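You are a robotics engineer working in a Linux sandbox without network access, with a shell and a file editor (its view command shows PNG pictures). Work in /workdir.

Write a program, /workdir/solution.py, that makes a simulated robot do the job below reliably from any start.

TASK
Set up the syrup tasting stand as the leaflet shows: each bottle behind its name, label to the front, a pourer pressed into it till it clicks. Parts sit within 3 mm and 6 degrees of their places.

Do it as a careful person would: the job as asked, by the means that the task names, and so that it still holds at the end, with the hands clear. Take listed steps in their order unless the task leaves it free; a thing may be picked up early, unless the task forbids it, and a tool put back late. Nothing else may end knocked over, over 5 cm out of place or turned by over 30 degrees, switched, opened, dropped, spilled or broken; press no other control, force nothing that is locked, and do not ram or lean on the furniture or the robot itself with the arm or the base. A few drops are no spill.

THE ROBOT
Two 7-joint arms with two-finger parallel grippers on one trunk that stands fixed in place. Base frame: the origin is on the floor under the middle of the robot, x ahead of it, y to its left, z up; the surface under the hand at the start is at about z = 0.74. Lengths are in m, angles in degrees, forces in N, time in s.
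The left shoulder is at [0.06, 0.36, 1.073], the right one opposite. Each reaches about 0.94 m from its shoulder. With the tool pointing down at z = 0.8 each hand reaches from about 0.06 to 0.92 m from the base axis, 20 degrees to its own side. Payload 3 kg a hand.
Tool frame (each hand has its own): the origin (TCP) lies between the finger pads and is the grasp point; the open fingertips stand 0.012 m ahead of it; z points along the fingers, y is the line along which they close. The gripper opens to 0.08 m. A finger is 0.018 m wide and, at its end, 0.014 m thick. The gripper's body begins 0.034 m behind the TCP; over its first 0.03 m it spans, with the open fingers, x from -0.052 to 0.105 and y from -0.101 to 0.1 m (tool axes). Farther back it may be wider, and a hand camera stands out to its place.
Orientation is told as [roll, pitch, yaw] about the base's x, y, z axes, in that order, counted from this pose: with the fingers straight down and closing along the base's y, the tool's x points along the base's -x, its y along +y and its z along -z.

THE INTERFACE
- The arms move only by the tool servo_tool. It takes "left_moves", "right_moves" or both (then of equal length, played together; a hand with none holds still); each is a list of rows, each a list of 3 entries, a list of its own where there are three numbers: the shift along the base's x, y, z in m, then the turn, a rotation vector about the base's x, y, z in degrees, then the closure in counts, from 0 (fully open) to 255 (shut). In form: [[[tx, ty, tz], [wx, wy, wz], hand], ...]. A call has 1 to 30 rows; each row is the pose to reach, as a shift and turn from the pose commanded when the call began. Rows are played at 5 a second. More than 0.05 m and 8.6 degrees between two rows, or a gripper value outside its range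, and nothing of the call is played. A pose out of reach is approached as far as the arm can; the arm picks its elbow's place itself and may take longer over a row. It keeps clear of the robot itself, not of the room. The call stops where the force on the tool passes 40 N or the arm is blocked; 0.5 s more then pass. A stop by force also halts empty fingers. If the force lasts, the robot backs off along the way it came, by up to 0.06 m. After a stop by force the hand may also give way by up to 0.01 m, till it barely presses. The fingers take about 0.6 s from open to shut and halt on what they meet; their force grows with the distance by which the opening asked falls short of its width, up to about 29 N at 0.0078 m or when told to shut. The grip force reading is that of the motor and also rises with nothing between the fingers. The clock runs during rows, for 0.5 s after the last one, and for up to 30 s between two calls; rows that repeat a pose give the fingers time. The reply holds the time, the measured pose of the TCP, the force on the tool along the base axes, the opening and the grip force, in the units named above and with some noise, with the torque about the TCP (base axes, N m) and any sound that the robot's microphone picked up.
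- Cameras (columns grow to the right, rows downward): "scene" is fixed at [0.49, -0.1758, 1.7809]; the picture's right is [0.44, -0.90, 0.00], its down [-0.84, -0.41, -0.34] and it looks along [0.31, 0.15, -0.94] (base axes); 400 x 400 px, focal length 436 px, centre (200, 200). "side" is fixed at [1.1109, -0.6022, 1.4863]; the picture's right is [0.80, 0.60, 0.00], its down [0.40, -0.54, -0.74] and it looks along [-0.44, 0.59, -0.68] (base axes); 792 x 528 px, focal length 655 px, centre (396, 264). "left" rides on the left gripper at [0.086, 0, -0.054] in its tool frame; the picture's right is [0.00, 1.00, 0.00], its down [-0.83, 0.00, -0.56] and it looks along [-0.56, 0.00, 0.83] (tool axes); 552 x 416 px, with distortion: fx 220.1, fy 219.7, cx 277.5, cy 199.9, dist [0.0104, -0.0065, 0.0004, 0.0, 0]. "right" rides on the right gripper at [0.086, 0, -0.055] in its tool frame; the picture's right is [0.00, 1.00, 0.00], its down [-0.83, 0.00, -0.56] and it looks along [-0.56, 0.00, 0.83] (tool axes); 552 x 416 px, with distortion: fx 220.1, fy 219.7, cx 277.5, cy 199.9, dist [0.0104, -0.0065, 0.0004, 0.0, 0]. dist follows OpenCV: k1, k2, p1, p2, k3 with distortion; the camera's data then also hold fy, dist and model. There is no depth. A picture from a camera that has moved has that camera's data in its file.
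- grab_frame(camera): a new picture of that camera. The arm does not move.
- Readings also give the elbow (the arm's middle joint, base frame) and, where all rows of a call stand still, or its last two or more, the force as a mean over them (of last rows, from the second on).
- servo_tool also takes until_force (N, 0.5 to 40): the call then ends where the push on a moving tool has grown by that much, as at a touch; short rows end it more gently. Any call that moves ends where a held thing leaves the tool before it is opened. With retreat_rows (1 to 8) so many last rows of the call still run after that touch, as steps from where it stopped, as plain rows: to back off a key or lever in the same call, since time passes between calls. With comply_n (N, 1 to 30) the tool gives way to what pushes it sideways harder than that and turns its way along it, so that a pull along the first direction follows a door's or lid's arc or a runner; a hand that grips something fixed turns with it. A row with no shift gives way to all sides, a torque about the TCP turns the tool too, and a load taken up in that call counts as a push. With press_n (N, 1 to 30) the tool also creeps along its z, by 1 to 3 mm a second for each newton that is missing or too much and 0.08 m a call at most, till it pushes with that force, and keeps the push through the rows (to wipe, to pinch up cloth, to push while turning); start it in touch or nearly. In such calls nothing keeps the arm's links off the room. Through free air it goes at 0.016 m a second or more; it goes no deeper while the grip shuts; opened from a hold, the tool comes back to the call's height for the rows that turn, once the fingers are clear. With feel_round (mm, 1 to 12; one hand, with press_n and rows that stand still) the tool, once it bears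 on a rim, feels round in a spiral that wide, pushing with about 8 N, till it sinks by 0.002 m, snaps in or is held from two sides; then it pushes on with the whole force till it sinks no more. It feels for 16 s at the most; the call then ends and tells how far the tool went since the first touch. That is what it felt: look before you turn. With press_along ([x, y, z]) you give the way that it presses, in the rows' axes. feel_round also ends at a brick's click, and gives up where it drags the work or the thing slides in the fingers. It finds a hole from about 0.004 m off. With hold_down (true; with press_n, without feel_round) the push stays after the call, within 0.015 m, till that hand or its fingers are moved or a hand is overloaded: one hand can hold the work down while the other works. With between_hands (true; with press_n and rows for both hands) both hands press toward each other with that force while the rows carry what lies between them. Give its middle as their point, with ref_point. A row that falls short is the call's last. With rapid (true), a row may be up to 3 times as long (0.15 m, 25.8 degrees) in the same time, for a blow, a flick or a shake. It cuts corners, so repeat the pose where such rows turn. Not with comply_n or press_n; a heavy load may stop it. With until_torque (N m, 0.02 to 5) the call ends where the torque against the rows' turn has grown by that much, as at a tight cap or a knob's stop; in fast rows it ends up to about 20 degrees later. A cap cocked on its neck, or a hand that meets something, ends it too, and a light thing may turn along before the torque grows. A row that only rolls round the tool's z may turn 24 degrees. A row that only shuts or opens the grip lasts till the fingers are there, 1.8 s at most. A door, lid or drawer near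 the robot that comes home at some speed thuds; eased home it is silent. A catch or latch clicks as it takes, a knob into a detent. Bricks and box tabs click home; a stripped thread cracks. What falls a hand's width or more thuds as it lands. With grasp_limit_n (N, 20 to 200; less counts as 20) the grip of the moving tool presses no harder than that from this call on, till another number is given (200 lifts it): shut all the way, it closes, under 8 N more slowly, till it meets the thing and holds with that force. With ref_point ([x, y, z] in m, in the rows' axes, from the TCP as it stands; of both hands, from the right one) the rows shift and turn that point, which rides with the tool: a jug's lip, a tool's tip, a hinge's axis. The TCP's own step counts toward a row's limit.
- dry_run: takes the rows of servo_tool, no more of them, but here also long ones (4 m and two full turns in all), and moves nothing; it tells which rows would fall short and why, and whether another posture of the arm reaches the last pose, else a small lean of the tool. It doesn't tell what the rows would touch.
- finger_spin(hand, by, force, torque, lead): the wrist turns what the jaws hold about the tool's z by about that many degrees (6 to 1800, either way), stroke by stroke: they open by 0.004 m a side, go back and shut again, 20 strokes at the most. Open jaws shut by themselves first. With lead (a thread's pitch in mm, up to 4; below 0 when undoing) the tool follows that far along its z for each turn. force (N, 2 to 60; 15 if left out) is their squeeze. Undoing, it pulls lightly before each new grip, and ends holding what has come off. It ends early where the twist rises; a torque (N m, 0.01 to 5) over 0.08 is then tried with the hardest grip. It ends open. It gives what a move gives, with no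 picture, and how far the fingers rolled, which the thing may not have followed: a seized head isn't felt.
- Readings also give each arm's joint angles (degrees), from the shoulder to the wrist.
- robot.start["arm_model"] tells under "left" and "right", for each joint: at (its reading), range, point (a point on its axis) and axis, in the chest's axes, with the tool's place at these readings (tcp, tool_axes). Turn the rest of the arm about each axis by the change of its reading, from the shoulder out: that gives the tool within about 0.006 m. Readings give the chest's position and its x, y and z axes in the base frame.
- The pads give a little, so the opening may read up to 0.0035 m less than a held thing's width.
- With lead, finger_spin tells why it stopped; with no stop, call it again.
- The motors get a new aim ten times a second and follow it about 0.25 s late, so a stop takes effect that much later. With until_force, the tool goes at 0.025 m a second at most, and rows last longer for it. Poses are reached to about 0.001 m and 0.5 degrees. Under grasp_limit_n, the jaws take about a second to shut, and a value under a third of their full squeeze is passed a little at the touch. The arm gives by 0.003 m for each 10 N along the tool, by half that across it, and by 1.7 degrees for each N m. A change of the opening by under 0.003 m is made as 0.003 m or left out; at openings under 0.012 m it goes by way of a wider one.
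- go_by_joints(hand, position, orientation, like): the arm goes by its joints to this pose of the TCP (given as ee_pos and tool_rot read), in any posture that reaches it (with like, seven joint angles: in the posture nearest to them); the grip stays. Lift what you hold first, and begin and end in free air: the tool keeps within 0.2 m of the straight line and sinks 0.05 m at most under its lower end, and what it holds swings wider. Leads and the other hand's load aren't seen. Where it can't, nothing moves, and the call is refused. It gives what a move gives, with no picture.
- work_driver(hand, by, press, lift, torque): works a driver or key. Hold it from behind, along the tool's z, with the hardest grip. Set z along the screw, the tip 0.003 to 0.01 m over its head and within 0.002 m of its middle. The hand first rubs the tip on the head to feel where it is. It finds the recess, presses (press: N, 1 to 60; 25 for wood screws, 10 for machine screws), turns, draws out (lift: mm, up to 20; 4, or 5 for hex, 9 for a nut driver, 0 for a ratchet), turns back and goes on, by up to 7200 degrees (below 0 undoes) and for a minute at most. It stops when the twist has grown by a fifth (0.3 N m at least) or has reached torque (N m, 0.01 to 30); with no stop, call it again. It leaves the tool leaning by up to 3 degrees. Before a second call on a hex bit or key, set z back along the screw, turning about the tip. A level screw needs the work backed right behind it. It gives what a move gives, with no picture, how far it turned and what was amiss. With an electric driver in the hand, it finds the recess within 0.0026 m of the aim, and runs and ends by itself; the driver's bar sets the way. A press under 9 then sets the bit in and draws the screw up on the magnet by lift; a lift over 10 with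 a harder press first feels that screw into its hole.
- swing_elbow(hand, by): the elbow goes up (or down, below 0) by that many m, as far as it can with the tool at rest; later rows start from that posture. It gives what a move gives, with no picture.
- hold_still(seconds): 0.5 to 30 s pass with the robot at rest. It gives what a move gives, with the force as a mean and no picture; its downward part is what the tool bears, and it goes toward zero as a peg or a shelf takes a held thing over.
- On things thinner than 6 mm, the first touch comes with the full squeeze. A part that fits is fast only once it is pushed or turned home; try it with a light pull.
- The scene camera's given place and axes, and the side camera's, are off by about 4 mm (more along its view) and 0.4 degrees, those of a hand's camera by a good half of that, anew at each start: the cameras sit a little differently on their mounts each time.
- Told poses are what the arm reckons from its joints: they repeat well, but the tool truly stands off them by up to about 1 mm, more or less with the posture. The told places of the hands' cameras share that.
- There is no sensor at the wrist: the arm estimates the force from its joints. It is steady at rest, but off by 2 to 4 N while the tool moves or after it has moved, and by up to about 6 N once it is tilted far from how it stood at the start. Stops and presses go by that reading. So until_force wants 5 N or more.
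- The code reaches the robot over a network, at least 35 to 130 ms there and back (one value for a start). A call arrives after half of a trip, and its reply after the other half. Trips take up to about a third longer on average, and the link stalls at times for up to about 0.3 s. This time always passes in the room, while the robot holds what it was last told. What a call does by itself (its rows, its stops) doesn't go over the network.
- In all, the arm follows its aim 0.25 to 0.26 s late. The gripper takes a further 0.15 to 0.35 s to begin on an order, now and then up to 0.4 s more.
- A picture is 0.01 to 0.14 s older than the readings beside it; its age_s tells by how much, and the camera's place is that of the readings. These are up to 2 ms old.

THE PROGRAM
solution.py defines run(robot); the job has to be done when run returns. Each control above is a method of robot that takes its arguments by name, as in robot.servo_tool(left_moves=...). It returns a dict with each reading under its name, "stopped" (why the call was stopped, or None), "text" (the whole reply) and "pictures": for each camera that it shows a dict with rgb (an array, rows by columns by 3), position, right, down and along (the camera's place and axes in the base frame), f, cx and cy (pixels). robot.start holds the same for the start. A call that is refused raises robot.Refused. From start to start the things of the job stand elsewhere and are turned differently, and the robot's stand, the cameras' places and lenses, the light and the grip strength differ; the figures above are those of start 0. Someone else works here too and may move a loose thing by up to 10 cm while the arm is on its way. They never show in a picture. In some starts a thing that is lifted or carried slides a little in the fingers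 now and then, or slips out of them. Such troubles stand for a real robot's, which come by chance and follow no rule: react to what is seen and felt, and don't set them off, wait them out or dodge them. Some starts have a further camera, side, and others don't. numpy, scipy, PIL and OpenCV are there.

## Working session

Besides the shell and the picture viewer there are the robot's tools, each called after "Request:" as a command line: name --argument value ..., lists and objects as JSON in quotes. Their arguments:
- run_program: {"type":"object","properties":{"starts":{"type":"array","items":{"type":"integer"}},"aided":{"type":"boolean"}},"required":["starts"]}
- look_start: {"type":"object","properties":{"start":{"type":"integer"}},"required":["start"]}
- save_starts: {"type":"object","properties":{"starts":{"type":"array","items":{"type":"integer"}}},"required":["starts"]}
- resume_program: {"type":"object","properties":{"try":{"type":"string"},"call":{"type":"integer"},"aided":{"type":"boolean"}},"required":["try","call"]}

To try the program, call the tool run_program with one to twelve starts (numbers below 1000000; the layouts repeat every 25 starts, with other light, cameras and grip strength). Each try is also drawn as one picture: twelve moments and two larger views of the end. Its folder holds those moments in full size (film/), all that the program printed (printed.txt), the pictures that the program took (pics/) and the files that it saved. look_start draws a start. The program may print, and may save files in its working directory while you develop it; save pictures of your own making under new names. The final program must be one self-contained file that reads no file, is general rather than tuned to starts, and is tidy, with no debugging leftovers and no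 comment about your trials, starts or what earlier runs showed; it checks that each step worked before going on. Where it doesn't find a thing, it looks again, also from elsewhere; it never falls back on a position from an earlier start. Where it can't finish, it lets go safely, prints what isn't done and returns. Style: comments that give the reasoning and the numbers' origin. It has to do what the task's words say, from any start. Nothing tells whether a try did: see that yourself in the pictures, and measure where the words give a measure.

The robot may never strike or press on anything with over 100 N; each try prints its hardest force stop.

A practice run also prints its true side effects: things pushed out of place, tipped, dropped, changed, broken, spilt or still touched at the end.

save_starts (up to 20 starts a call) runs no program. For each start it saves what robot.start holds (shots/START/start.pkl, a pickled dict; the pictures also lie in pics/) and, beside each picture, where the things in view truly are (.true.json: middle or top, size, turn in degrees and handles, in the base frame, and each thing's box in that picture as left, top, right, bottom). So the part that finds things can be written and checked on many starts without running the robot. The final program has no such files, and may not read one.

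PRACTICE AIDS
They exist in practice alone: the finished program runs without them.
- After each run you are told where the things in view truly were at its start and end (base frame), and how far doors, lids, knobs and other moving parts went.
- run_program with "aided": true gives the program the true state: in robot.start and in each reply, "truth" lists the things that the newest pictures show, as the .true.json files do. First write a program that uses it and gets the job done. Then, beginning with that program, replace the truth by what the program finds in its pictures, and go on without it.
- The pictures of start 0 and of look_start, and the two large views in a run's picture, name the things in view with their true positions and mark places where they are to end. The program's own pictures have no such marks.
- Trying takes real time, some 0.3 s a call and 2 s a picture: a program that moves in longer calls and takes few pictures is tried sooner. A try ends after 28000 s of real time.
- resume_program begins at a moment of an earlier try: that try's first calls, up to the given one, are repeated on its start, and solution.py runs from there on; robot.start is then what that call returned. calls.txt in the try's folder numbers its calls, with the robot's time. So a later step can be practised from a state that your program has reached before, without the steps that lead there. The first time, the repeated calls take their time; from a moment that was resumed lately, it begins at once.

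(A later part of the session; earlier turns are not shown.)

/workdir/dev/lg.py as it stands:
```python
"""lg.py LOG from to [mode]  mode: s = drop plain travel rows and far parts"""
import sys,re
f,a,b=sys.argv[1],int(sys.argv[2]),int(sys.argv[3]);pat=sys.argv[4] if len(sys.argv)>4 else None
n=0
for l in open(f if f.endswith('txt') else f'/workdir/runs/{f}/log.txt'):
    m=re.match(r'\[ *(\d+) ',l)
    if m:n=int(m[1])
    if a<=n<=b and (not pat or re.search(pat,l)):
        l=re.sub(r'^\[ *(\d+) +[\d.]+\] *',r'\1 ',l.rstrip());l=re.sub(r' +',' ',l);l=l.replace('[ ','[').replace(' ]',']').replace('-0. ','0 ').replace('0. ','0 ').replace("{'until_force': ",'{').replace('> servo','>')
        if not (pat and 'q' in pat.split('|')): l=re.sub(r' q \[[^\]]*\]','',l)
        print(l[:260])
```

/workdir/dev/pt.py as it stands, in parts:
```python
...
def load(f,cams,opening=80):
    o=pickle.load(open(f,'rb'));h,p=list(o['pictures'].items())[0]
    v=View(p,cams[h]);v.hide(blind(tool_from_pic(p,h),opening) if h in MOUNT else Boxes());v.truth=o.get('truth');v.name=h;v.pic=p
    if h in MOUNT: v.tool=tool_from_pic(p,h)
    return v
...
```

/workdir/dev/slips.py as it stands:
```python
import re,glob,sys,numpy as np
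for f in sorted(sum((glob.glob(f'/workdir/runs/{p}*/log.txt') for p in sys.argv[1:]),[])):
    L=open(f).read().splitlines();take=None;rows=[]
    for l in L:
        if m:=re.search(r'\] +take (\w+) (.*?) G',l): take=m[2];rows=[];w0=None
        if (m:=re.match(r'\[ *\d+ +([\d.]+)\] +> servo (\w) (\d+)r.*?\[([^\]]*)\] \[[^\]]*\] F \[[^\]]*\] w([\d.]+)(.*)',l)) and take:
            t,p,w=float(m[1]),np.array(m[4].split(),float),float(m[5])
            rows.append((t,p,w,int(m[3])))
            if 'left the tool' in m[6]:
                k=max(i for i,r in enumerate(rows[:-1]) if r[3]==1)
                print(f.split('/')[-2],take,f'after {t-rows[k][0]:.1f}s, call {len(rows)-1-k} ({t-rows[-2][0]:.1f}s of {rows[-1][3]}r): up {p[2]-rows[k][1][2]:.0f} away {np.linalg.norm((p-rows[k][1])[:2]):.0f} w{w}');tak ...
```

Request:
run_program --starts '[50,51,52,53,54,55,56,57,58,59,60,61]' --aided true

```text
start 50: the program ran to its end; ended at 1509 s after 619 calls; force stops 0; side effects: none; picture: runs/019_start50/film.png
truly, at the start (base frame, m): tasting stand base middle [0.83, -0.134, 0.753], turned 10.0 degrees; lemon taster bottle middle [0.673, 0.089, 0.789], turned -100.0 degrees; rose taster bottle middle [0.787, 0.375, 0.789], turned -123.0 degrees; mint taster bottle middle [0.745, 0.287, 0.789], turned -113.0 degrees; grape taster bottle middle [0.616, 0.159, 0.789], turned -56.0 degrees; caramel taster bottle middle [0.746, 0.162, 0.789], turned -106.0 degrees; sign post middle [0.84, -0.294, 0.833], turned -101.0 degrees; sign post middle [0.826, -0.363, 0.833], turned -101.0 degrees; drip grid middle [0.581, -0.063, 0.748], turned 75.0 degrees; tasting sign middle [0.816, 0.165, 0.775], turned -84.0 degrees; syrup pourer middle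 [0.653, -0.28, 0.779], turned -127.0 degrees; syrup pourer middle [0.626, -0.316, 0.779], turned -127.0 degrees; syrup pourer middle [0.6, -0.352, 0.779], turned -127.0 degrees; syrup pourer middle [0.68, -0.328, 0.779], turned -127.0 degrees; syrup pourer middle [0.653, -0.364, 0.779], turned -127.0 degrees; pourer block middle [0.647, -0.331, 0.75], turned -127.0 degrees
truly, at the end (base frame, m): tasting stand base middle [0.662, -0.039, 0.753], turned -68.0 degrees; lemon taster bottle middle [0.626, 0.067, 0.802], turned -68.0 degrees; rose taster bottle middle [0.646, 0.015, 0.802], turned -68.0 degrees; mint taster bottle middle [0.63, 0.22, 0.789], turned -135.0 degrees; grape taster bottle middle [0.688, -0.089, 0.802], turned -69.0 degrees; caramel taster bottle middle [0.709, -0.14, 0.802], turned -68.0 degrees; sign post middle [0.84, -0.294, 0.833], turned -101.0 degrees; sign post middle [0.826, -0.363, 0.833], turned -101.0 degrees; drip grid middle [0.622, -0.056, 0.768], turned 112.0 degrees; tasting sign middle [0.816, 0.165, 0.775], turned -84.0 degrees; syrup pourer middle [0.708, -0.141, 0.867], turned -68.0 degrees; syrup pourer middle [0.646, 0.015, 0.867], turned -79.0 degrees; syrup pourer middle [0.559, -0.105, 0.751], turned 104.0 degrees; syrup pourer middle [0.68, -0.328, 0.779], turned -127.0 degrees; syrup pourer middle [0.625, 0.067, 0.867], turned -72.0 degrees; pourer block middle [0.647, -0.331, 0.75], turned -127.0 degrees
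Setback: something has been moved.
Setback: the mint bottle slipped out of the fingers.
Setback: the pourer slipped out of the fingers.
Setback: the pourer slipped out of the fingers.
Setback: the pourer slipped out of the fingers.
Setback: there is no way to put the mint bottle in its pocket.
Setback: there is no way to put the mint bottle in its pocket.
Setback: there is no way to put the mint bottle in its pocket.
Setback: there is no way to put the mint bottle in its pocket.
Setback: there is no way to put the mint bottle in its pocket.
Setback: there is no way to put the mint bottle in its pocket.
Not done: the mint bottle in its pocket, a pourer in the mint bottle, a pourer in the grape bottle, the left post in its socket, the right post in its socket, the sign in the posts.

start 51: the program ran to its end; ended at 1055 s after 469 calls; force stops 0; side effects: none; picture: runs/019_start51/film.png
truly, at the start (base frame, m): tasting stand base middle [0.745, 0.001, 0.753], turned -92.0 degrees; lemon taster bottle middle [0.615, 0.221, 0.789], turned -103.0 degrees; rose taster bottle middle [0.708, 0.422, 0.789], turned -107.0 degrees; mint taster bottle middle [0.68, 0.236, 0.789], turned -76.0 degrees; grape taster bottle middle [0.584, 0.308, 0.789], turned -65.0 degrees; caramel taster bottle middle [0.764, 0.286, 0.789], turned 140.0 degrees; sign post middle [0.881, -0.276, 0.833], turned -109.0 degrees; sign post middle [0.858, -0.342, 0.833], turned -109.0 degrees; drip grid middle [0.606, 0.013, 0.748], turned 78.0 degrees; tasting sign middle [0.847, 0.303, 0.775], turned -91.0 degrees; syrup pourer middle [0.652, -0.247, 0.779], turned -89.0 degrees; syrup pourer middle [0.653, -0.292, 0.779], turned -89.0 degrees; syrup pourer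 middle [0.653, -0.337, 0.779], turned -89.0 degrees; syrup pourer middle [0.703, -0.27, 0.779], turned -89.0 degrees; syrup pourer middle [0.703, -0.315, 0.779], turned -89.0 degrees; pourer block middle [0.678, -0.292, 0.75], turned -89.0 degrees
truly, at the end (base frame, m): tasting stand base middle [0.65, 0.023, 0.753], turned -79.0 degrees; lemon taster bottle middle [0.636, 0.134, 0.802], turned -80.0 degrees; rose taster bottle middle [0.646, 0.08, 0.802], turned -80.0 degrees; mint taster bottle middle [0.656, 0.024, 0.802], turned -79.0 degrees; grape taster bottle middle [0.666, -0.031, 0.802], turned -79.0 degrees; caramel taster bottle middle [0.677, -0.086, 0.802], turned -79.0 degrees; sign post middle [0.725, -0.105, 0.834], turned -79.0 degrees; sign post middle [0.674, 0.17, 0.834], turned -79.0 degrees; drip grid middle [0.608, 0.015, 0.768], turned 101.0 degrees; tasting sign middle [0.7, 0.033, 0.922], turned -79.0 degrees; syrup pourer middle [0.677, -0.086, 0.867], turned -79.0 degrees; syrup pourer middle [0.666, -0.031, 0.867], turned -79.0 degrees; syrup pourer middle [0.636, 0.134, 0.867], turned -72.0 degrees; syrup pourer middle [0.656, 0.024, 0.867], turned -79.0 degrees; syrup pourer middle [0.646, 0.08, 0.867], turned -77.0 degrees; pourer block middle [0.678, -0.292, 0.75], turned -90.0 degrees
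Setback: the drip grid slipped out of the fingers.
Setback: the pourer slipped out of the fingers.
The stand is set up.

start 52: the program ran to its end; ended at 801 s after 374 calls; force stops 0; side effects: none; picture: runs/019_start52/film.png
truly, at the start (base frame, m): tasting stand base middle [0.801, -0.211, 0.753], turned 4.0 degrees; lemon taster bottle middle [0.626, 0.122, 0.789], turned -82.0 degrees; rose taster bottle middle [0.793, 0.337, 0.789], turned -106.0 degrees; mint taster bottle middle [0.708, 0.234, 0.789], turned 142.0 degrees; grape taster bottle middle [0.598, 0.197, 0.789], turned -102.0 degrees; caramel taster bottle middle [0.702, 0.061, 0.789], turned -77.0 degrees; sign post middle [0.842, -0.346, 0.833], turned -76.0 degrees; sign post middle [0.86, -0.413, 0.833], turned -76.0 degrees; drip grid middle [0.599, -0.128, 0.748], turned 89.0 degrees; tasting sign middle [0.823, 0.136, 0.775], turned -81.0 degrees; syrup pourer middle [0.627, -0.361, 0.779], turned -112.0 degrees; syrup pourer middle [0.61, -0.403, 0.779], turned -112.0 degrees; syrup pourer middle [0.593, -0.445, 0.779], turned -112.0 degrees; syrup pourer middle [0.665, -0.401, 0.779], turned -112.0 degrees; syrup pourer middle [0.648, -0.443, 0.779], turned -112.0 degrees; sign rest middle [0.823, 0.136, 0.75], turned -81.0 degrees
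truly, at the end (base frame, m): tasting stand base middle [0.636, -0.139, 0.753], turned -98.0 degrees; lemon taster bottle middle [0.658, -0.028, 0.802], turned -98.0 degrees; rose taster bottle middle [0.65, -0.083, 0.802], turned -98.0 degrees; mint taster bottle middle [0.643, -0.139, 0.802], turned -98.0 degrees; grape taster bottle middle [0.635, -0.195, 0.802], turned -98.0 degrees; caramel taster bottle middle [0.627, -0.25, 0.802], turned -98.0 degrees; sign post middle [0.85, -0.377, 0.839], turned -75.0 degrees; sign post middle [0.862, -0.42, 0.834], turned -75.0 degrees; drip grid middle [0.594, -0.132, 0.768], turned 82.0 degrees; tasting sign middle [0.823, 0.136, 0.775], turned -81.0 degrees; syrup pourer middle [0.657, -0.028, 0.867], turned -98.0 degrees; syrup pourer middle [0.65, -0.083, 0.867], turned -98.0 degrees; syrup pourer middle [0.642, -0.139, 0.867], turned -98.0 degrees; syrup pourer middle [0.634, -0.195, 0.867], turned -98.0 degrees; syrup pourer middle [0.627, -0.25, 0.867], turned -98.0 degrees; pourer block middle [0.634, -0.413, 0.75], turned -112.0 degrees
Setback: the mint bottle slid through the fingers.
Setback: the post slipped out of the fingers.
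Setback: the right hand has no free way.
Setback: the right hand has no free way.
Setback: the right hand has no free way.
Setback: the right hand has no free way.
Setback: the right hand has no free way.
Not done: the left post in its socket, the right post in its socket, the sign in the posts.

start 53: the program ran to its end; ended at 1766 s after 742 calls; force stops 0; side effects: none; picture: runs/019_start53/film.png
truly, at the start (base frame, m): tasting stand base middle [0.816, -0.086, 0.753], turned -175.0 degrees; lemon taster bottle middle [0.761, 0.103, 0.789], turned -100.0 degrees; rose taster bottle middle [0.716, 0.437, 0.789], turned -113.0 degrees; mint taster bottle middle [0.679, 0.202, 0.789], turned -96.0 degrees; grape taster bottle middle [0.671, 0.3, 0.789], turned -74.0 degrees; caramel taster bottle middle [0.773, 0.219, 0.789], turned -88.0 degrees; sign post middle [0.833, -0.265, 0.833], turned -99.0 degrees; sign post middle [0.823, -0.334, 0.833], turned -99.0 degrees; drip grid middle [0.59, 0.069, 0.748], turned -90.0 degrees; tasting sign middle [0.868, 0.308, 0.775], turned -83.0 degrees; syrup pourer middle [0.655, -0.227, 0.779], turned -95.0 degrees; syrup pourer middle [0.652, -0.272, 0.779], turned -95.0 degrees; syrup pourer middle [0.648, -0.317, 0.779], turned -95.0 degrees; syrup pourer middle [0.703, -0.254, 0.779], turned -95.0 degrees; syrup pourer middle [0.7, -0.299, 0.779], turned -95.0 degrees; pourer block middle [0.677, -0.274, 0.75], turned -95.0 degrees
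truly, at the end (base frame, m): tasting stand base middle [0.613, -0.014, 0.753], turned -91.0 degrees; lemon taster bottle middle [0.621, 0.098, 0.802], turned -91.0 degrees; rose taster bottle middle [0.621, 0.043, 0.802], turned -91.0 degrees; mint taster bottle middle [0.619, -0.014, 0.802], turned -91.0 degrees; grape taster bottle middle [0.618, -0.069, 0.802], turned -91.0 degrees; caramel taster bottle middle [0.618, -0.126, 0.802], turned -91.0 degrees; sign post middle [0.666, 0.126, 0.835], turned -91.0 degrees; sign post middle [0.661, -0.154, 0.834], turned -91.0 degrees; drip grid middle [0.571, -0.013, 0.768], turned -91.0 degrees; tasting sign middle [0.664, -0.014, 0.922], turned -91.0 degrees; syrup pourer middle [0.621, 0.098, 0.867], turned -90.0 degrees; syrup pourer middle [0.618, -0.014, 0.867], turned -78.0 degrees; syrup pourer middle [0.62, 0.043, 0.867], turned -91.0 degrees; syrup pourer middle [0.617, -0.126, 0.867], turned -88.0 degrees; syrup pourer middle [0.618, -0.069, 0.867], turned -88.0 degrees; pourer block middle [0.677, -0.274, 0.75], turned -95.0 degrees
Setback: the rose bottle slipped out of the fingers.
Setback: the pourer slipped out of the fingers.
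Setback: the fingers did not get hold of the pourer.
Setback: the pourer slipped out of the fingers.
Setback: the pourer slipped out of the fingers.
Setback: something has been moved.
Setback: the post slipped out of the fingers.
Setback: the sign slipped out of the fingers.
The stand is set up.

start 54: the program ran to its end; ended at 950 s after 360 calls; force stops 0; side effects: ts pourer0 on the floor; picture: runs/019_start54/film.png
truly, at the start (base frame, m): tasting stand base middle [0.721, 0.019, 0.753], turned -80.0 degrees; lemon taster bottle middle [0.675, 0.303, 0.789], turned 24.0 degrees; rose taster bottle middle [0.772, 0.47, 0.789], turned -72.0 degrees; mint taster bottle middle [0.756, 0.363, 0.789], turned -98.0 degrees; grape taster bottle middle [0.587, 0.373, 0.789], turned -61.0 degrees; caramel taster bottle middle [0.763, 0.238, 0.789], turned -78.0 degrees; sign post middle [0.825, -0.207, 0.833], turned -83.0 degrees; sign post middle [0.834, -0.276, 0.833], turned -83.0 degrees; drip grid middle [0.574, 0.046, 0.748], turned 86.0 degrees; tasting sign middle [0.923, 0.317, 0.775], turned -70.0 degrees; syrup pourer middle [0.588, -0.244, 0.779], turned -58.0 degrees; syrup pourer middle [0.611, -0.283, 0.779], turned -58.0 degrees; syrup pourer middle [0.635, -0.321, 0.779], turned -58.0 degrees; syrup pourer middle [0.642, -0.238, 0.779], turned -58.0 degrees; syrup pourer middle [0.666, -0.276, 0.779], turned -58.0 degrees; pourer block middle [0.633, -0.269, 0.75], turned -58.0 degrees
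truly, at the end (base frame, m): tasting stand base middle [0.625, 0.019, 0.753], turned -85.0 degrees; lemon taster bottle middle [0.623, 0.131, 0.802], turned -85.0 degrees; rose taster bottle middle [0.627, 0.075, 0.802], turned -85.0 degrees; mint taster bottle middle [0.631, 0.02, 0.802], turned -85.0 degrees; grape taster bottle middle [0.636, -0.037, 0.802], turned -85.0 degrees; caramel taster bottle middle [0.641, -0.093, 0.802], turned -86.0 degrees; sign post middle [0.825, -0.207, 0.833], turned -83.0 degrees; sign post middle [0.834, -0.276, 0.833], turned -83.0 degrees; drip grid middle [0.582, 0.016, 0.768], turned 95.0 degrees; tasting sign middle [0.923, 0.317, 0.775], turned -70.0 degrees; syrup pourer middle [1.09, -0.099, 0.01], turned 18.0 degrees; syrup pourer middle [0.611, -0.283, 0.779], turned -58.0 degrees; syrup pourer middle [0.635, -0.321, 0.779], turned -58.0 degrees; syrup pourer middle [0.642, -0.238, 0.779], turned -58.0 degrees; syrup pourer middle [0.666, -0.276, 0.779], turned -58.0 degrees; pourer block middle [0.633, -0.269, 0.75], turned -58.0 degrees
Setback: the drip grid slipped out of the fingers.
Setback: the pourer slipped out of the fingers.
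Setback: the pourer is nowhere to be seen.
Setback: the pourer is nowhere to be seen.
Setback: the pourer is nowhere to be seen.
Setback: the pourer is nowhere to be seen.
Setback: the pourer is nowhere to be seen.
Not done: a pourer in the lemon bottle, a pourer in the rose bottle, a pourer in the mint bottle, a pourer in the grape bottle, a pourer in the caramel bottle, the left post in its socket, the right post in its socket, the sign in the posts.

start 55: the program ran to its end; ended at 1003 s after 434 calls; force stops 0; side effects: none; picture: runs/019_start55/film.png
truly, at the start (base frame, m): tasting stand base middle [0.748, -0.009, 0.753], turned -95.0 degrees; lemon taster bottle middle [0.597, 0.154, 0.789], turned -74.0 degrees; rose taster bottle middle [0.762, 0.4, 0.789], turned 89.0 degrees; mint taster bottle middle [0.64, 0.25, 0.789], turned -109.0 degrees; grape taster bottle middle [0.617, 0.35, 0.789], turned -61.0 degrees; caramel taster bottle middle [0.79, 0.269, 0.789], turned -92.0 degrees; sign post middle [0.819, -0.25, 0.833], turned -72.0 degrees; sign post middle [0.841, -0.316, 0.833], turned -72.0 degrees; drip grid middle [0.591, -0.064, 0.748], turned 109.0 degrees; tasting sign middle [0.911, 0.168, 0.775], turned -91.0 degrees; syrup pourer middle [0.628, -0.272, 0.779], turned -108.0 degrees; syrup pourer middle [0.614, -0.315, 0.779], turned -108.0 degrees; syrup pourer middle [0.6, -0.357, 0.779], turned -108.0 degrees; syrup pourer middle [0.668, -0.309, 0.779], turned -108.0 degrees; syrup pourer middle [0.654, -0.352, 0.779], turned -108.0 degrees; pourer block middle [0.638, -0.323, 0.75], turned -108.0 degrees
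truly, at the end (base frame, m): tasting stand base middle [0.629, -0.057, 0.753], turned -89.0 degrees; lemon taster bottle middle [0.633, 0.055, 0.802], turned -89.0 degrees; rose taster bottle middle [0.634, -0.001, 0.802], turned -89.0 degrees; mint taster bottle middle [0.635, -0.057, 0.802], turned -89.0 degrees; grape taster bottle middle [0.636, -0.113, 0.802], turned -89.0 degrees; caramel taster bottle middle [0.637, -0.169, 0.802], turned -89.0 degrees; sign post middle [0.819, -0.25, 0.833], turned -72.0 degrees; sign post middle [0.841, -0.316, 0.833], turned -72.0 degrees; drip grid middle [0.586, -0.058, 0.768], turned 91.0 degrees; tasting sign middle [0.911, 0.168, 0.775], turned -91.0 degrees; syrup pourer middle [0.634, -0.001, 0.867], turned -89.0 degrees; syrup pourer middle [0.637, -0.169, 0.867], turned -89.0 degrees; syrup pourer middle [0.635, -0.113, 0.867], turned -89.0 degrees; syrup pourer middle [0.635, -0.057, 0.867], turned -89.0 degrees; syrup pourer middle [0.667, -0.222, 0.765], turned -113.0 degrees; pourer block middle [0.638, -0.323, 0.75], turned -108.0 degrees
Setback: the caramel bottle slipped out of the fingers.
Setback: the caramel bottle slid through the fingers.
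Setback: the mint bottle slipped out of the fingers.
Setback: the pourer slipped out of the fingers.
Setback: nothing can be done with the pourer.
Setback: nothing can be done with the pourer.
Setback: nothing can be done with the pourer.
Setback: nothing can be done with the pourer.
Setback: nothing can be done with the pourer.
Setback: nothing can be done with the pourer.
Not done: a pourer in the lemon bottle, the left post in its socket, the right post in its socket, the sign in the posts.

start 56: the program ran to its end; ended at 1143 s after 473 calls; force stops 0; side effects: none; picture: runs/019_start56/film.png
truly, at the start (base frame, m): tasting stand base middle [0.811, 0.025, 0.753], turned 14.0 degrees; lemon taster bottle middle [0.653, 0.327, 0.789], turned 84.0 degrees; rose taster bottle middle [0.729, 0.501, 0.789], turned -106.0 degrees; mint taster bottle middle [0.79, 0.408, 0.789], turned -89.0 degrees; grape taster bottle middle [0.585, 0.426, 0.789], turned -89.0 degrees; caramel taster bottle middle [0.742, 0.266, 0.789], turned -131.0 degrees; sign post middle [0.781, -0.13, 0.833], turned -87.0 degrees; sign post middle [0.785, -0.2, 0.833], turned -87.0 degrees; drip grid middle [0.583, 0.091, 0.748], turned -86.0 degrees; tasting sign middle [0.831, 0.309, 0.775], turned -90.0 degrees; syrup pourer middle [0.584, -0.165, 0.779], turned -71.0 degrees; syrup pourer middle [0.599, -0.207, 0.779], turned -71.0 degrees; syrup pourer middle [0.614, -0.25, 0.779], turned -71.0 degrees; syrup pourer middle [0.639, -0.17, 0.779], turned -71.0 degrees; syrup pourer middle [0.654, -0.213, 0.779], turned -71.0 degrees; pourer block middle [0.623, -0.199, 0.75], turned -71.0 degrees
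truly, at the end (base frame, m): tasting stand base middle [0.661, 0.089, 0.753], turned -65.0 degrees; lemon taster bottle middle [0.62, 0.193, 0.802], turned -65.0 degrees; rose taster bottle middle [0.644, 0.142, 0.802], turned -66.0 degrees; mint taster bottle middle [0.667, 0.092, 0.802], turned -65.0 degrees; grape taster bottle middle [0.691, 0.04, 0.802], turned -65.0 degrees; caramel taster bottle middle [0.714, -0.01, 0.802], turned -65.0 degrees; sign post middle [0.781, -0.13, 0.833], turned -87.0 degrees; sign post middle [0.785, -0.2, 0.833], turned -87.0 degrees; drip grid middle [0.623, 0.071, 0.768], turned -65.0 degrees; tasting sign middle [0.831, 0.309, 0.775], turned -90.0 degrees; syrup pourer middle [0.667, 0.092, 0.867], turned -56.0 degrees; syrup pourer middle [0.713, -0.01, 0.867], turned -65.0 degrees; syrup pourer middle [0.728, -0.196, 0.751], turned -56.0 degrees; syrup pourer middle [0.639, -0.17, 0.779], turned -71.0 degrees; syrup pourer middle [0.654, -0.212, 0.779], turned -67.0 degrees
Setback: the base did not slide all the way.
Setback: the drip grid slipped out of the fingers.
Setback: the drip grid slipped out of the fingers.
Setback: the pourer slipped out of the fingers.
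Setback: the pourer slipped out of the fingers.
Setback: nothing can be done with the pourer.
Setback: nothing can be done with the pourer.
Setback: nothing can be done with the pourer.
Setback: nothing can be done with the pourer.
Setback: nothing can be done with the pourer.
Not done: a pourer in the lemon bottle, a pourer in the rose bottle, a pourer in the grape bottle, the left post in its socket, the right post in its socket, the sign in the posts.

start 57: the program ran to its end; ended at 1635 s after 649 calls; force stops 0; side effects: none; picture: runs/019_start57/film.png
truly, at the start (base frame, m): tasting stand base middle [0.738, -0.037, 0.753], turned -89.0 degrees; lemon taster bottle middle [0.591, 0.16, 0.789], turned -86.0 degrees; rose taster bottle middle [0.764, 0.404, 0.789], turned -72.0 degrees; mint taster bottle middle [0.648, 0.257, 0.789], turned -101.0 degrees; grape taster bottle middle [0.601, 0.325, 0.789], turned -51.0 degrees; caramel taster bottle middle [0.687, 0.17, 0.789], turned -98.0 degrees; sign post middle [0.869, -0.21, 0.833], turned -71.0 degrees; sign post middle [0.891, -0.277, 0.833], turned -71.0 degrees; drip grid middle [0.571, 0.001, 0.748], turned -91.0 degrees; tasting sign middle [0.857, 0.29, 0.775], turned -95.0 degrees; syrup pourer middle [0.589, -0.267, 0.779], turned -99.0 degrees; syrup pourer middle [0.582, -0.311, 0.779], turned -99.0 degrees; syrup pourer middle [0.575, -0.356, 0.779], turned -99.0 degrees; syrup pourer middle [0.635, -0.297, 0.779], turned -99.0 degrees; syrup pourer middle [0.628, -0.342, 0.779], turned -99.0 degrees; pourer block middle [0.607, -0.315, 0.75], turned -99.0 degrees
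truly, at the end (base frame, m): tasting stand base middle [0.653, -0.06, 0.753], turned -77.0 degrees; lemon taster bottle middle [0.634, 0.05, 0.802], turned -77.0 degrees; rose taster bottle middle [0.647, -0.004, 0.802], turned -78.0 degrees; mint taster bottle middle [0.659, -0.059, 0.802], turned -77.0 degrees; grape taster bottle middle [0.671, -0.114, 0.802], turned -77.0 degrees; caramel taster bottle middle [0.683, -0.169, 0.802], turned -77.0 degrees; sign post middle [0.868, -0.204, 0.833], turned -73.0 degrees; sign post middle [0.888, -0.272, 0.833], turned -73.0 degrees; drip grid middle [0.611, -0.07, 0.768], turned -77.0 degrees; tasting sign middle [0.857, 0.29, 0.775], turned -95.0 degrees; syrup pourer middle [0.683, -0.169, 0.867], turned -78.0 degrees; syrup pourer middle [0.671, -0.114, 0.867], turned -77.0 degrees; syrup pourer middle [0.647, -0.004, 0.867], turned -60.0 degrees; syrup pourer middle [0.658, -0.06, 0.867], turned -77.0 degrees; syrup pourer middle [0.634, 0.05, 0.867], turned -77.0 degrees; pourer block middle [0.606, -0.316, 0.75], turned -99.0 degrees
Setback: the pourer slipped out of the fingers.
Setback: the post slipped out of the fingers.
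Setback: it does not show which way round the post is.
Setback: it does not show which way round the post is.
Setback: it does not show which way round the post is.
Setback: it does not show which way round the post is.
Setback: it does not show which way round the post is.
Setback: it does not show which way round the post is.
Setback: it does not show which way round the post is.
Setback: it does not show which way round the post is.
Not done: the left post in its socket, the right post in its socket, the sign in the posts.

start 58: the program ran to its end; ended at 1206 s after 549 calls; force stops 0; side effects: none; picture: runs/019_start58/film.png
truly, at the start (base frame, m): tasting stand base middle [0.908, -0.183, 0.753], turned 24.0 degrees; lemon taster bottle middle [0.742, 0.02, 0.789], turned -159.0 degrees; rose taster bottle middle [0.653, 0.314, 0.789], turned -119.0 degrees; mint taster bottle middle [0.736, 0.247, 0.789], turned -139.0 degrees; grape taster bottle middle [0.662, 0.226, 0.789], turned -57.0 degrees; caramel taster bottle middle [0.737, 0.096, 0.789], turned 75.0 degrees; sign post middle [0.779, -0.364, 0.833], turned -110.0 degrees; sign post middle [0.755, -0.429, 0.833], turned -110.0 degrees; drip grid middle [0.633, -0.069, 0.748], turned 72.0 degrees; tasting sign middle [0.83, 0.182, 0.775], turned -103.0 degrees; syrup pourer middle [0.62, -0.327, 0.779], turned -93.0 degrees; syrup pourer middle [0.618, -0.372, 0.779], turned -93.0 degrees; syrup pourer middle [0.616, -0.417, 0.779], turned -93.0 degrees; syrup pourer middle [0.669, -0.353, 0.779], turned -93.0 degrees; syrup pourer middle [0.667, -0.398, 0.779], turned -93.0 degrees; pourer block middle [0.643, -0.373, 0.75], turned -93.0 degrees
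truly, at the end (base frame, m): tasting stand base middle [0.603, -0.028, 0.753], turned -87.0 degrees; lemon taster bottle middle [0.603, 0.084, 0.802], turned -87.0 degrees; rose taster bottle middle [0.606, 0.028, 0.802], turned -88.0 degrees; mint taster bottle middle [0.609, -0.028, 0.802], turned -87.0 degrees; grape taster bottle middle [0.612, -0.084, 0.802], turned -87.0 degrees; caramel taster bottle middle [0.614, -0.14, 0.802], turned -87.0 degrees; sign post middle [0.646, 0.114, 0.834], turned 93.0 degrees; sign post middle [0.659, -0.166, 0.834], turned -87.0 degrees; drip grid middle [0.56, -0.031, 0.768], turned -87.0 degrees; tasting sign middle [0.653, -0.028, 0.922], turned -87.0 degrees; syrup pourer middle [0.614, -0.14, 0.867], turned -88.0 degrees; syrup pourer middle [0.611, -0.085, 0.867], turned -87.0 degrees; syrup pourer middle [0.609, -0.028, 0.867], turned -87.0 degrees; syrup pourer middle [0.606, 0.028, 0.867], turned -88.0 degrees; syrup pourer middle [0.603, 0.084, 0.867], turned -90.0 degrees; pourer block middle [0.643, -0.373, 0.75], turned -93.0 degrees
Setback: the mint bottle slipped out of the fingers.
Setback: the mint bottle slid through the fingers.
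Setback: the rose bottle slipped out of the fingers.
Setback: the pourer slipped out of the fingers.
Setback: the post slipped out of the fingers.
Setback: the post slipped out of the fingers.
The stand is set up.

start 59: the program ran to its end; ended at 835 s after 357 calls; force stops 0; side effects: none; picture: runs/019_start59/film.png
truly, at the start (base frame, m): tasting stand base middle [0.717, 0.023, 0.753], turned -86.0 degrees; lemon taster bottle middle [0.589, 0.201, 0.789], turned -72.0 degrees; rose taster bottle middle [0.657, 0.367, 0.789], turned 165.0 degrees; mint taster bottle middle [0.758, 0.333, 0.789], turned -25.0 degrees; grape taster bottle middle [0.583, 0.304, 0.789], turned 105.0 degrees; caramel taster bottle middle [0.676, 0.245, 0.789], turned -122.0 degrees; sign post middle [0.793, -0.236, 0.833], turned -106.0 degrees; sign post middle [0.774, -0.303, 0.833], turned -106.0 degrees; drip grid middle [0.574, 0.04, 0.748], turned -102.0 degrees; tasting sign middle [0.844, 0.194, 0.775], turned -92.0 degrees; syrup pourer middle [0.623, -0.255, 0.779], turned -87.0 degrees; syrup pourer middle [0.626, -0.3, 0.779], turned -87.0 degrees; syrup pourer middle [0.628, -0.345, 0.779], turned -87.0 degrees; syrup pourer middle [0.674, -0.275, 0.779], turned -87.0 degrees; syrup pourer middle [0.677, -0.32, 0.779], turned -87.0 degrees; pourer block middle [0.651, -0.298, 0.75], turned -87.0 degrees
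truly, at the end (base frame, m): tasting stand base middle [0.646, -0.013, 0.753], turned -80.0 degrees; lemon taster bottle middle [0.632, 0.098, 0.802], turned -79.0 degrees; rose taster bottle middle [0.642, 0.043, 0.802], turned -80.0 degrees; mint taster bottle middle [0.651, -0.012, 0.802], turned -80.0 degrees; grape taster bottle middle [0.662, -0.066, 0.802], turned -80.0 degrees; caramel taster bottle middle [0.672, -0.122, 0.802], turned -80.0 degrees; sign post middle [0.793, -0.236, 0.833], turned -106.0 degrees; sign post middle [0.774, -0.303, 0.833], turned -106.0 degrees; drip grid middle [0.603, -0.02, 0.768], turned -80.0 degrees; tasting sign middle [0.844, 0.194, 0.775], turned -92.0 degrees; syrup pourer middle [0.672, -0.122, 0.867], turned -80.0 degrees; syrup pourer middle [0.662, -0.066, 0.867], turned -79.0 degrees; syrup pourer middle [0.651, -0.012, 0.867], turned -79.0 degrees; syrup pourer middle [0.742, -0.194, 0.75], turned 43.0 degrees; syrup pourer middle [0.677, -0.32, 0.779], turned -87.0 degrees; pourer block middle [0.651, -0.298, 0.75], turned -87.0 degrees
Setback: the grape bottle slipped out of the fingers.
Setback: the pourer slipped out of the fingers.
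Setback: nothing can be done with the pourer.
Setback: nothing can be done with the pourer.
Setback: nothing can be done with the pourer.
Setback: nothing can be done with the pourer.
Setback: nothing can be done with the pourer.
Not done: a pourer in the lemon bottle, a pourer in the rose bottle, the left post in its socket, the right post in its socket, the sign in the posts.

start 60: the program ran to its end; ended at 429 s after 182 calls; force stops 0; side effects: none; picture: runs/019_start60/film.png
truly, at the start (base frame, m): tasting stand base middle [0.848, -0.04, 0.753], turned -163.0 degrees; lemon taster bottle middle [0.651, 0.244, 0.789], turned -74.0 degrees; rose taster bottle middle [0.741, 0.425, 0.789], turned -101.0 degrees; mint taster bottle middle [0.777, 0.326, 0.789], turned -90.0 degrees; grape taster bottle middle [0.694, 0.316, 0.789], turned -61.0 degrees; caramel taster bottle middle [0.785, 0.203, 0.789], turned -100.0 degrees; sign post middle [0.821, -0.253, 0.833], turned -112.0 degrees; sign post middle [0.795, -0.318, 0.833], turned -112.0 degrees; drip grid middle [0.616, 0.006, 0.748], turned -103.0 degrees; tasting sign middle [0.85, 0.268, 0.775], turned -87.0 degrees; syrup pourer middle [0.66, -0.259, 0.779], turned -104.0 degrees; syrup pourer middle [0.649, -0.302, 0.779], turned -104.0 degrees; syrup pourer middle [0.639, -0.346, 0.779], turned -104.0 degrees; syrup pourer middle [0.703, -0.293, 0.779], turned -104.0 degrees; syrup pourer middle [0.692, -0.337, 0.779], turned -104.0 degrees; pourer block middle [0.674, -0.308, 0.75], turned -104.0 degrees
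truly, at the end (base frame, m): tasting stand base middle [0.622, -0.034, 0.753], turned -86.0 degrees; lemon taster bottle middle [0.651, 0.244, 0.789], turned -74.0 degrees; rose taster bottle middle [0.741, 0.425, 0.789], turned -101.0 degrees; mint taster bottle middle [0.777, 0.326, 0.789], turned -90.0 degrees; grape taster bottle middle [0.694, 0.316, 0.789], turned -61.0 degrees; caramel taster bottle middle [0.796, 0.006, 0.76], turned -97.0 degrees; sign post middle [0.821, -0.253, 0.833], turned -112.0 degrees; sign post middle [0.795, -0.318, 0.833], turned -112.0 degrees; drip grid middle [0.579, -0.037, 0.768], turned 94.0 degrees; tasting sign middle [0.85, 0.268, 0.775], turned -87.0 degrees; syrup pourer middle [0.66, -0.259, 0.779], turned -104.0 degrees; syrup pourer middle [0.649, -0.302, 0.779], turned -104.0 degrees; syrup pourer middle [0.639, -0.346, 0.779], turned -104.0 degrees; syrup pourer middle [0.703, -0.293, 0.779], turned -104.0 degrees; syrup pourer middle [0.692, -0.337, 0.779], turned -104.0 degrees; pourer block middle [0.674, -0.308, 0.75], turned -104.0 degrees
Setback: the base did not slide all the way.
Setback: the caramel bottle slipped out of the fingers.
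Setback: the right hand has no free way.
Setback: the right hand has no free way.
Setback: the right hand has no free way.
Setback: the right hand has no free way.
Setback: the right hand has no free way.
Not done: the lemon bottle in its pocket, the rose bottle in its pocket, the mint bottle in its pocket, the grape bottle in its pocket, the caramel bottle in its pocket, a pourer in the lemon bottle, a pourer in the rose bottle, a pourer in the mint bottle, a pourer in the grape bottle, a pourer in the caramel bottle, the left post in its socket, the right post in its socket, the sign in the posts.

start 61: the program ran to its end; ended at 943 s after 377 calls; force stops 0; side effects: ts grape on the floor; picture: runs/019_start61/film.png
truly, at the start (base frame, m): tasting stand base middle [0.807, -0.116, 0.753], turned 170.0 degrees; lemon taster bottle middle [0.762, 0.103, 0.789], turned -68.0 degrees; rose taster bottle middle [0.723, 0.387, 0.789], turned -74.0 degrees; mint taster bottle middle [0.73, 0.322, 0.789], turned 90.0 degrees; grape taster bottle middle [0.604, 0.149, 0.789], turned 167.0 degrees; caramel taster bottle middle [0.634, 0.231, 0.789], turned 174.0 degrees; sign post middle [0.751, -0.272, 0.833], turned -76.0 degrees; sign post middle [0.769, -0.34, 0.833], turned -76.0 degrees; drip grid middle [0.584, -0.014, 0.748], turned -87.0 degrees; tasting sign middle [0.859, 0.182, 0.775], turned -82.0 degrees; syrup pourer middle [0.622, -0.267, 0.779], turned -88.0 degrees; syrup pourer middle [0.624, -0.312, 0.779], turned -88.0 degrees; syrup pourer middle [0.626, -0.357, 0.779], turned -88.0 degrees; syrup pourer middle [0.673, -0.288, 0.779], turned -88.0 degrees; syrup pourer middle [0.675, -0.333, 0.779], turned -88.0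 degrees; pourer block middle [0.649, -0.311, 0.75], turned -88.0 degrees
truly, at the end (base frame, m): tasting stand base middle [0.659, -0.019, 0.753], turned -112.0 degrees; lemon taster bottle middle [0.707, 0.083, 0.802], turned -112.0 degrees; rose taster bottle middle [0.686, 0.03, 0.802], turned -112.0 degrees; mint taster bottle middle [0.664, -0.021, 0.802], turned -112.0 degrees; grape taster bottle middle [0.294, 0.355, 0.02], turned 62.0 degrees; caramel taster bottle middle [0.634, 0.231, 0.789], turned 174.0 degrees; sign post middle [0.751, -0.272, 0.833], turned -76.0 degrees; sign post middle [0.769, -0.34, 0.833], turned -76.0 degrees; drip grid middle [0.619, -0.003, 0.768], turned -112.0 degrees; tasting sign middle [0.859, 0.182, 0.775], turned -82.0 degrees; syrup pourer middle [0.622, -0.267, 0.779], turned -88.0 degrees; syrup pourer middle [0.624, -0.312, 0.779], turned -88.0 degrees; syrup pourer middle [0.626, -0.357, 0.779], turned -88.0 degrees; syrup pourer middle [0.673, -0.288, 0.779], turned -88.0 degrees; syrup pourer middle [0.675, -0.333, 0.779], turned -88.0 degrees; pourer block middle [0.649, -0.311, 0.75], turned -88.0 degrees
Setback: the lemon bottle slipped out of the fingers.
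Setback: the lemon bottle slipped out of the fingers.
Setback: the grape bottle slipped out of the fingers.
Setback: the grape bottle is nowhere to be seen.
Setback: the grape bottle is nowhere to be seen.
Setback: the grape bottle is nowhere to be seen.
Setback: the grape bottle is nowhere to be seen.
Setback: the grape bottle is nowhere to be seen.
Not done: the grape bottle in its pocket, the caramel bottle in its pocket, a pourer in the lemon bottle, a pourer in the rose bottle, a pourer in the mint bottle, a pourer in the grape bottle, a pourer in the caramel bottle, the left post in its socket, the right post in its socket, the sign in the posts.
```

```bash
cd /workdir; python3 dev/slips.py 019; for s in 50 52 54 55 56 57 59 60 61; do echo "== $s"; python3 dev/lg.py 019_start$s 0 999 'DROP|^\S+ +\S+ +\S* *(rescue|hand_over|drag|= (left|right))|Traceback' | cut -c1-190 | tail -7; done
```

```text
019_start52 mint bottle after 4.5s, call 2 (2.0s of 8r): up 23 away 58 w29.0
019_start55 caramel bottle after 7.5s, call 4 (1.5s of 5r): up -4 away 137 w29.0
019_start56 drip grid after 3.3s, call 2 (1.5s of 7r): up 168 away 0 w0.0
019_start56 pourer after 3.8s, call 2 (1.5s of 4r): up 115 away 0 w0.0
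019_start58 mint bottle after 10.6s, call 4 (1.8s of 5r): up -4 away 180 w28.9
019_start59 grape bottle after 2.0s, call 1 (2.0s of 10r): up 59 away 0 w0.0
019_start61 lemon bottle after 4.0s, call 2 (1.4s of 4r): up 123 away 0 w28.5
== 50
360 rescue pourer
383 rescue pourer
383 drag pourer left (573.2,-64.2,769.7 y0.0 l0.0) [8.7 -49.2 0.]
402 rescue pourer
402 = left mint bottle G(0.0,0.0,95.0 y-30.0 l0.0)w20.8 turn 0 cost 3.9 2.3s
426 rescue pourer
426 = left drip grid G(0.0,0.0,20.0 y0.0 l0.0)w29.4 turn 0 cost 3.0 2.0s
== 52
362 hand_over right post G(-3.5,-0.2,87.4 y180.0 l90.1)w17.5 turn 0 cost 10.2 G(0.0,0.0,163.0 y0.0 l10.0)w17.5
362 rescue post
364 = right post G(-3.4,-0.2,87.5 y180.0 l90.1)w17.5 turn 0 cost 10.4 at (770.8,-197.7,871.7 y90.0 l52.1) taker G(0.0,0.0,163.0 y0.0 l10.0)w17.5 0.5s
364 hand_over right post G(-3.4,-0.2,87.5 y180.0 l90.1)w17.5 turn 0 cost 10.4 G(0.0,0.0,163.0 y0.0 l10.0)w17.5
364 rescue post
366 = right post G(-3.4,-0.2,87.5 y180.0 l90.1)w17.5 turn 0 cost 10.8 at (770.8,-197.8,871.7 y90.0 l52.1) taker G(0.0,0.0,163.0 y0.0 l10.0)w17.5 0.6s
366 hand_over right post G(-3.4,-0.2,87.5 y180.0 l90.1)w17.5 turn 0 cost 10.8 G(0.0,0.0,163.0 y0.0 l10.0)w17.5
== 54
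38 DROP drip grid
199 DROP pourer
== 55
349 = right pourer G(0.0,0.0,30.0 y150.0 l0.0)w20.5 turn 0 cost 2.5 1.3s
374 rescue pourer
386 rescue pourer
396 rescue pourer
412 rescue pourer
421 rescue pourer
432 rescue pourer
== 56
344 = left pourer G(-3.3,-5.6,17.0 y60.0 l90.0)w20.5 turn 0 cost 8.4 at (717.6,211.4,863.7 y-180.0 l33.0) taker G(0.0,0.0,41.5 y-90.0 l0.0)w6 3.6s
344 hand_over left pourer G(-3.3,-5.6,17.0 y60.0 l90.0)w20.5 turn 0 cost 8.4 G(0.0,0.0,41.5 y-90.0 l0.0)w6
432 rescue pourer
445 rescue pourer
453 rescue pourer
462 rescue pourer
471 rescue pourer
== 57
408 drag post right (866.5,-205.2,897.0 y160.0 l25.0) [-50 0 0.]
455 rescue post
455 drag post right (867.4,-205.0,896.6 y160.0 l25.0) [-50 0 0.]
474 rescue post
474 drag post right (867.2,-204.7,896.3 y160.0 l25.0) [-50 0 0.]
493 rescue post
493 drag post right (867.4,-204.6,896.4 y160.0 l25.0) [-50 0 0.]
== 59
168 = left grape bottle G(0.0,0.0,69.0 y90.0 l0.0)w38.5 turn 0 cost 0.2 0.6s
309 DROP pourer
320 rescue pourer
329 rescue pourer
337 rescue pourer
345 rescue pourer
355 rescue pourer
== 60
169 hand_over right caramel bottle G(-0.1,-1.8,38.1 y89.7 l119.9)w39.1 turn 0 cost 7.2 G(0.0,0.0,69.0 y90.0 l10.0)w38.5
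169 rescue caramel bottle
171 = right caramel bottle G(-0.2,-1.8,37.7 y89.7 l119.9)w39.1 turn 0 cost 7.3 at (770.9,-48.7,868.2 y-179.9 l64.9) taker G(0.0,0.0,69.0 y90.0 l10.0)w38.5 0.1s
171 hand_over right caramel bottle G(-0.2,-1.8,37.7 y89.7 l119.9)w39.1 turn 0 cost 7.3 G(0.0,0.0,69.0 y90.0 l10.0)w38.5
171 rescue caramel bottle
173 = right caramel bottle G(-0.2,-1.9,37.4 y89.7 l119.8)w39.1 turn 0 cost 7.4 at (770.9,-48.6,868.3 y-179.9 l64.9) taker G(0.0,0.0,69.0 y90.0 l10.0)w38.5 0.1s
173 hand_over right caramel bottle G(-0.2,-1.9,37.4 y89.7 l119.8)w39.1 turn 0 cost 7.4 G(0.0,0.0,69.0 y90.0 l10.0)w38.5
== 61
80 DROP lemon bottle
219 DROP grape bottle
```

```bash
cd /workdir && ls runs/019_start50 | grep -v pkl; ls runs/019_start50/film; cat dev/zoom.py dev/rv.py
```

```text
calls.txt
film
film.png
log.txt
pics
printed.txt
solution.py
00_0s.png
01_41s.png
02_90s.png
03_169s.png
04_245s.png
05_345s.png
06_480s.png
07_678s.png
08_883s.png
09_1093s.png
10_1293s.png
11_1509s.png
"""zoom.py out half scale cols x,y,z RUN n n ... : crops round a world point; suffix 'o' on n draws the overlay"""
import sys;sys.path.insert(0,'/workdir/dev')
from rv import *
def zoom(v,at,half,size,parts=None,gain=200):
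    at=np.array(at,float);c=v.pixels(at);r=half*v.focal[0]/((at-v.eye)@v.pose[:3,2]);k=size/(2*r)
    M=np.array([[-k,0,size/2+k*c[0]],[0,-k,size/2+k*c[1]]])
    im=cv2.warpAffine(np.clip(v.rgb[...,::-1]*gain,0,255).astype(np.uint8),M,(size,size),flags=cv2.INTER_CUBIC)
    for p in parts or ():
        pts,g,off,cl=v.edges(p,together(o.boxes.grown(1) for o in v.all if o is not p and o.known),2)
        for uv,o,q in zip(v.pixels(pts),off,cl):
            cv2.circle(im,tuple(int(x*16) for x in M@(*uv,1)),20,(0,255,0) if abs(o)<1 and q>.3 else (0,0,255) if q>.3 else (255,128,0),-1,cv2.LINE_AA,4)
    return im
if __name__=='__main__':
    out,half,size,cols=sys.argv[1],*map(int,sys.argv[2:5]);ims=[]
    for a in sys.argv[5:]:
        if ',' in a: at=eval(a);continue
        if '_' in a: run=a;continue
        job,v=restore(run,int(a.rstrip('o')));v.all=job.scene.parts
        ims.append(zoom(v,at,half,size,[p for p in v.all if p.known] if a.endswith('o') else None))
    sheet(ims,out,cols,1)
"""restore a logged view: job, view = restore('011_start5', 28)"""
import sys;sys.path.insert(0,'/workdir/dev')
from pt import *
import geo,types
def newjob(s=5): return Job(types.SimpleNamespace(start=geo.start(s)))
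def setstate(job,st):
    pool=list(job.scene.parts);P=[]
    for n,*_ in st['parts']:
        p=[q for q in pool if q.name==n][0];pool.remove(p);P.append(p)
    H=P+[h.jaws for h in job.hands];seats=[s for x in job.planner.steps for s in x]
    for p,(n,l,h,lost,seat) in zip(P,st['parts']): p.nominal=l if h is not None and (seat is not None or h>=len(P)) or p.nominal is None else p.nominal;p.local,p.holder,p.lost,p.seat=l,None if h is None else H[h],lost,None if seat is None else seats[seat]
    for h,(l,j,o,ld,c,i) in zip(job.hands,st['hands']): h.aim=h.local=l;h.jaws.local=j;h.opening=o;h.load=None if ld is None else P[ld];h.camera.correction=c;h.camera.information=i
    job.scene.unread={P[k] for k in st['unread']};job.scene.front_edge=st['edge']
_W={}
def white(run,name):
    if (run,name) not in _W:
        o=pickle.load(open(f'/workdir/runs/{run}/v{1 if name=="left" else 6:03d}.pkl','rb'));c=Camera(1,1);View(o['pictures'][name],c);_W[run,name]=c.white
    return _W[run,name]
def restore(run,n,job=None):
    o=pickle.load(open(f'/workdir/runs/{run}/v{n:03d}.pkl','rb'));job=job or newjob();setstate(job,o['state'])
    name,pic=list(o['pictures'].items())[0];hand=[h for h in job.hands if h.name==name][0];hand.camera.white=o['white'] if 'white' in o else white(run,name)
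    v=View(pic,hand.camera);v.hide((finger_boxes(hand.opening)+BODY_EDGE).grown(1.5).at(hand.pose));v.truth=o['truth'];v.pic=pic;v.hand=hand
    return job,v
if __name__=='__main__':
    out,cols,scale=sys.argv[1],int(sys.argv[2]),float(sys.argv[3]);ims=[]
    for a in sys.argv[4:]:
        if not a.isdigit(): run=a;continue
        job,v=restore(run,int(a));ims.append(draw(v,job.scene.parts,2))
    sheet(ims,out,cols,scale/2)
```

```bash
cd /workdir && python3 dev/lg.py 019_start54 190 203 '>|DROP|take|travel|insert' | cut -c1-150; python3 dev/lg.py 019_start61 208 223 '>|DROP|take|travel|insert' | cut -c1-150; grep -h edge /dev/null; python3 - <<'EOF'
import pickle
for s in (54,61,50): print(pickle.load(open(f'/workdir/runs/019_start{s}/end.pkl','rb'))['edge'])
EOF
```

```text
190 > r 12r [587.7 -244. 866.8] [0.3 -0.4 31.8] F [0.5 0.7 -0.5] w80.0
192 > r 3r [587.2 -244. 844.5] [-0.3 -0.1 31.8] F [0.2 -0.5 -0.4] w80.0
194 > r 1r [587.2 -244.1 844.5] [-0.3 -0.1 31.8] F [0.2 -0.3 -0.3] w15.9
195 > r 3r {7.0} [587.2 -244.1 844.5] [0.2 0.1 31.8] F [0.6 0.1 -0.3] w15.9
196 > r 13r {7.0} [587.7 -244.5 789.7] [0.2 0.1 31.8] F [0.3 -0.5 1.4] w15.9
197 > r 1r [587.6 -244.5 789.7] [0.2 0.1 31.8] F [0.3 -0.4 1.4] w6.0
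198 > r 9r [587.5 -244.7 844.2] [0.2 0.1 31.8] F [0.6 0 -1.7] w6.0
198 insert right a pourer in the caramel bottle 0
199 > r 4r [587.4 -244.6 904.2] [0.2 0.2 31.8] F [-0.9 0 -1.2] w6.0
199 DROP pourer
200 > r 5r [635.5 -108.2 913.8] [0.3 0.2 6.9] F [-0.5 0.6 -0.7] w13.0 heard: thud, thud
201 > r 1r [635.1 -107.8 913.4] [0.3 0.2 7.1] F [-1. 0.3 -0.9] w0.0
203 > r 15r [529.5 -559.9 1050.1] [-0.1 -0.1 0.5] F [-2. -1.2 -0.6] w0.0
208 > l 2r [662.2 -19.9 822.9] [1.4 -0.6 -112.7] F [2.4 3.6 1.5] w38.4
209 > l 1r [662.2 -19.8 822.8] [1.4 -0.7 -112.7] F [-0.1 0.2 -0.1] w52.5
210 > l 8r [659.5 -22.1 883.9] [1. -0.8 -112.7] F [0.6 -0.7 -0.3] w52.5
210 take right grape bottle G(0.0,0.0,69.0 y180.0 l10.0)w38.5
211 > l 18r [528.4 557.8 1048.4] [-0.3 -0.4 -0.3] F [0.1 -0.5 0.5] w52.5
212 > r 21r [602.2 148.4 871.6] [-0.4 -10 -9.5] F [-1.5 -0.5 1.2] w79.8
214 > r 1r [602.4 148.2 871.8] [-0.3 -10 -9.5] F [-1.6 -0.4 1.1] w51.8
215 > r 3r {7.0} [603.4 149.2 872.7] [-0.3 -10 -10.] F [-1.1 0 0.8] w51.8
216 > r 15r {7.0} [603.1 149.3 809.8] [-0.3 -10 -10.] F [-1.7 0.6 1.1] w51.8
217 > r 1r [602.9 149.3 809.7] [-0.1 -9.9 -10.3] F [-0.8 0.1 0.6] w38.6
218 > r 10r [603.3 149.3 872.3] [-0.1 -9.9 -10.4] F [-0.1 -0.2 -1.5] w38.6
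218 insert right the grape bottle in its pocket 0
219 > r 4r [603. 149.3 952.7] [-0.1 -9.9 -10.4] F [-1.2 0.1 -1.2] w38.6
219 DROP grape bottle
220 > r 8r [632.6 -4.9 952.7] [0.1 -10.2 43.1] F [-0.3 0.8 1.1] w45.6 heard: thud, thud, thud
221 > r 1r [632.5 -4.5 952.8] [0.1 -10.2 43.1] F [-0.5 1.3 1.2] w0.0
223 > r 17r [529.9 -559.3 1050.1] [0 0.3 0.] F [-0.2 1.7 0.5] w0.0
531.0
531.0
531.0
```

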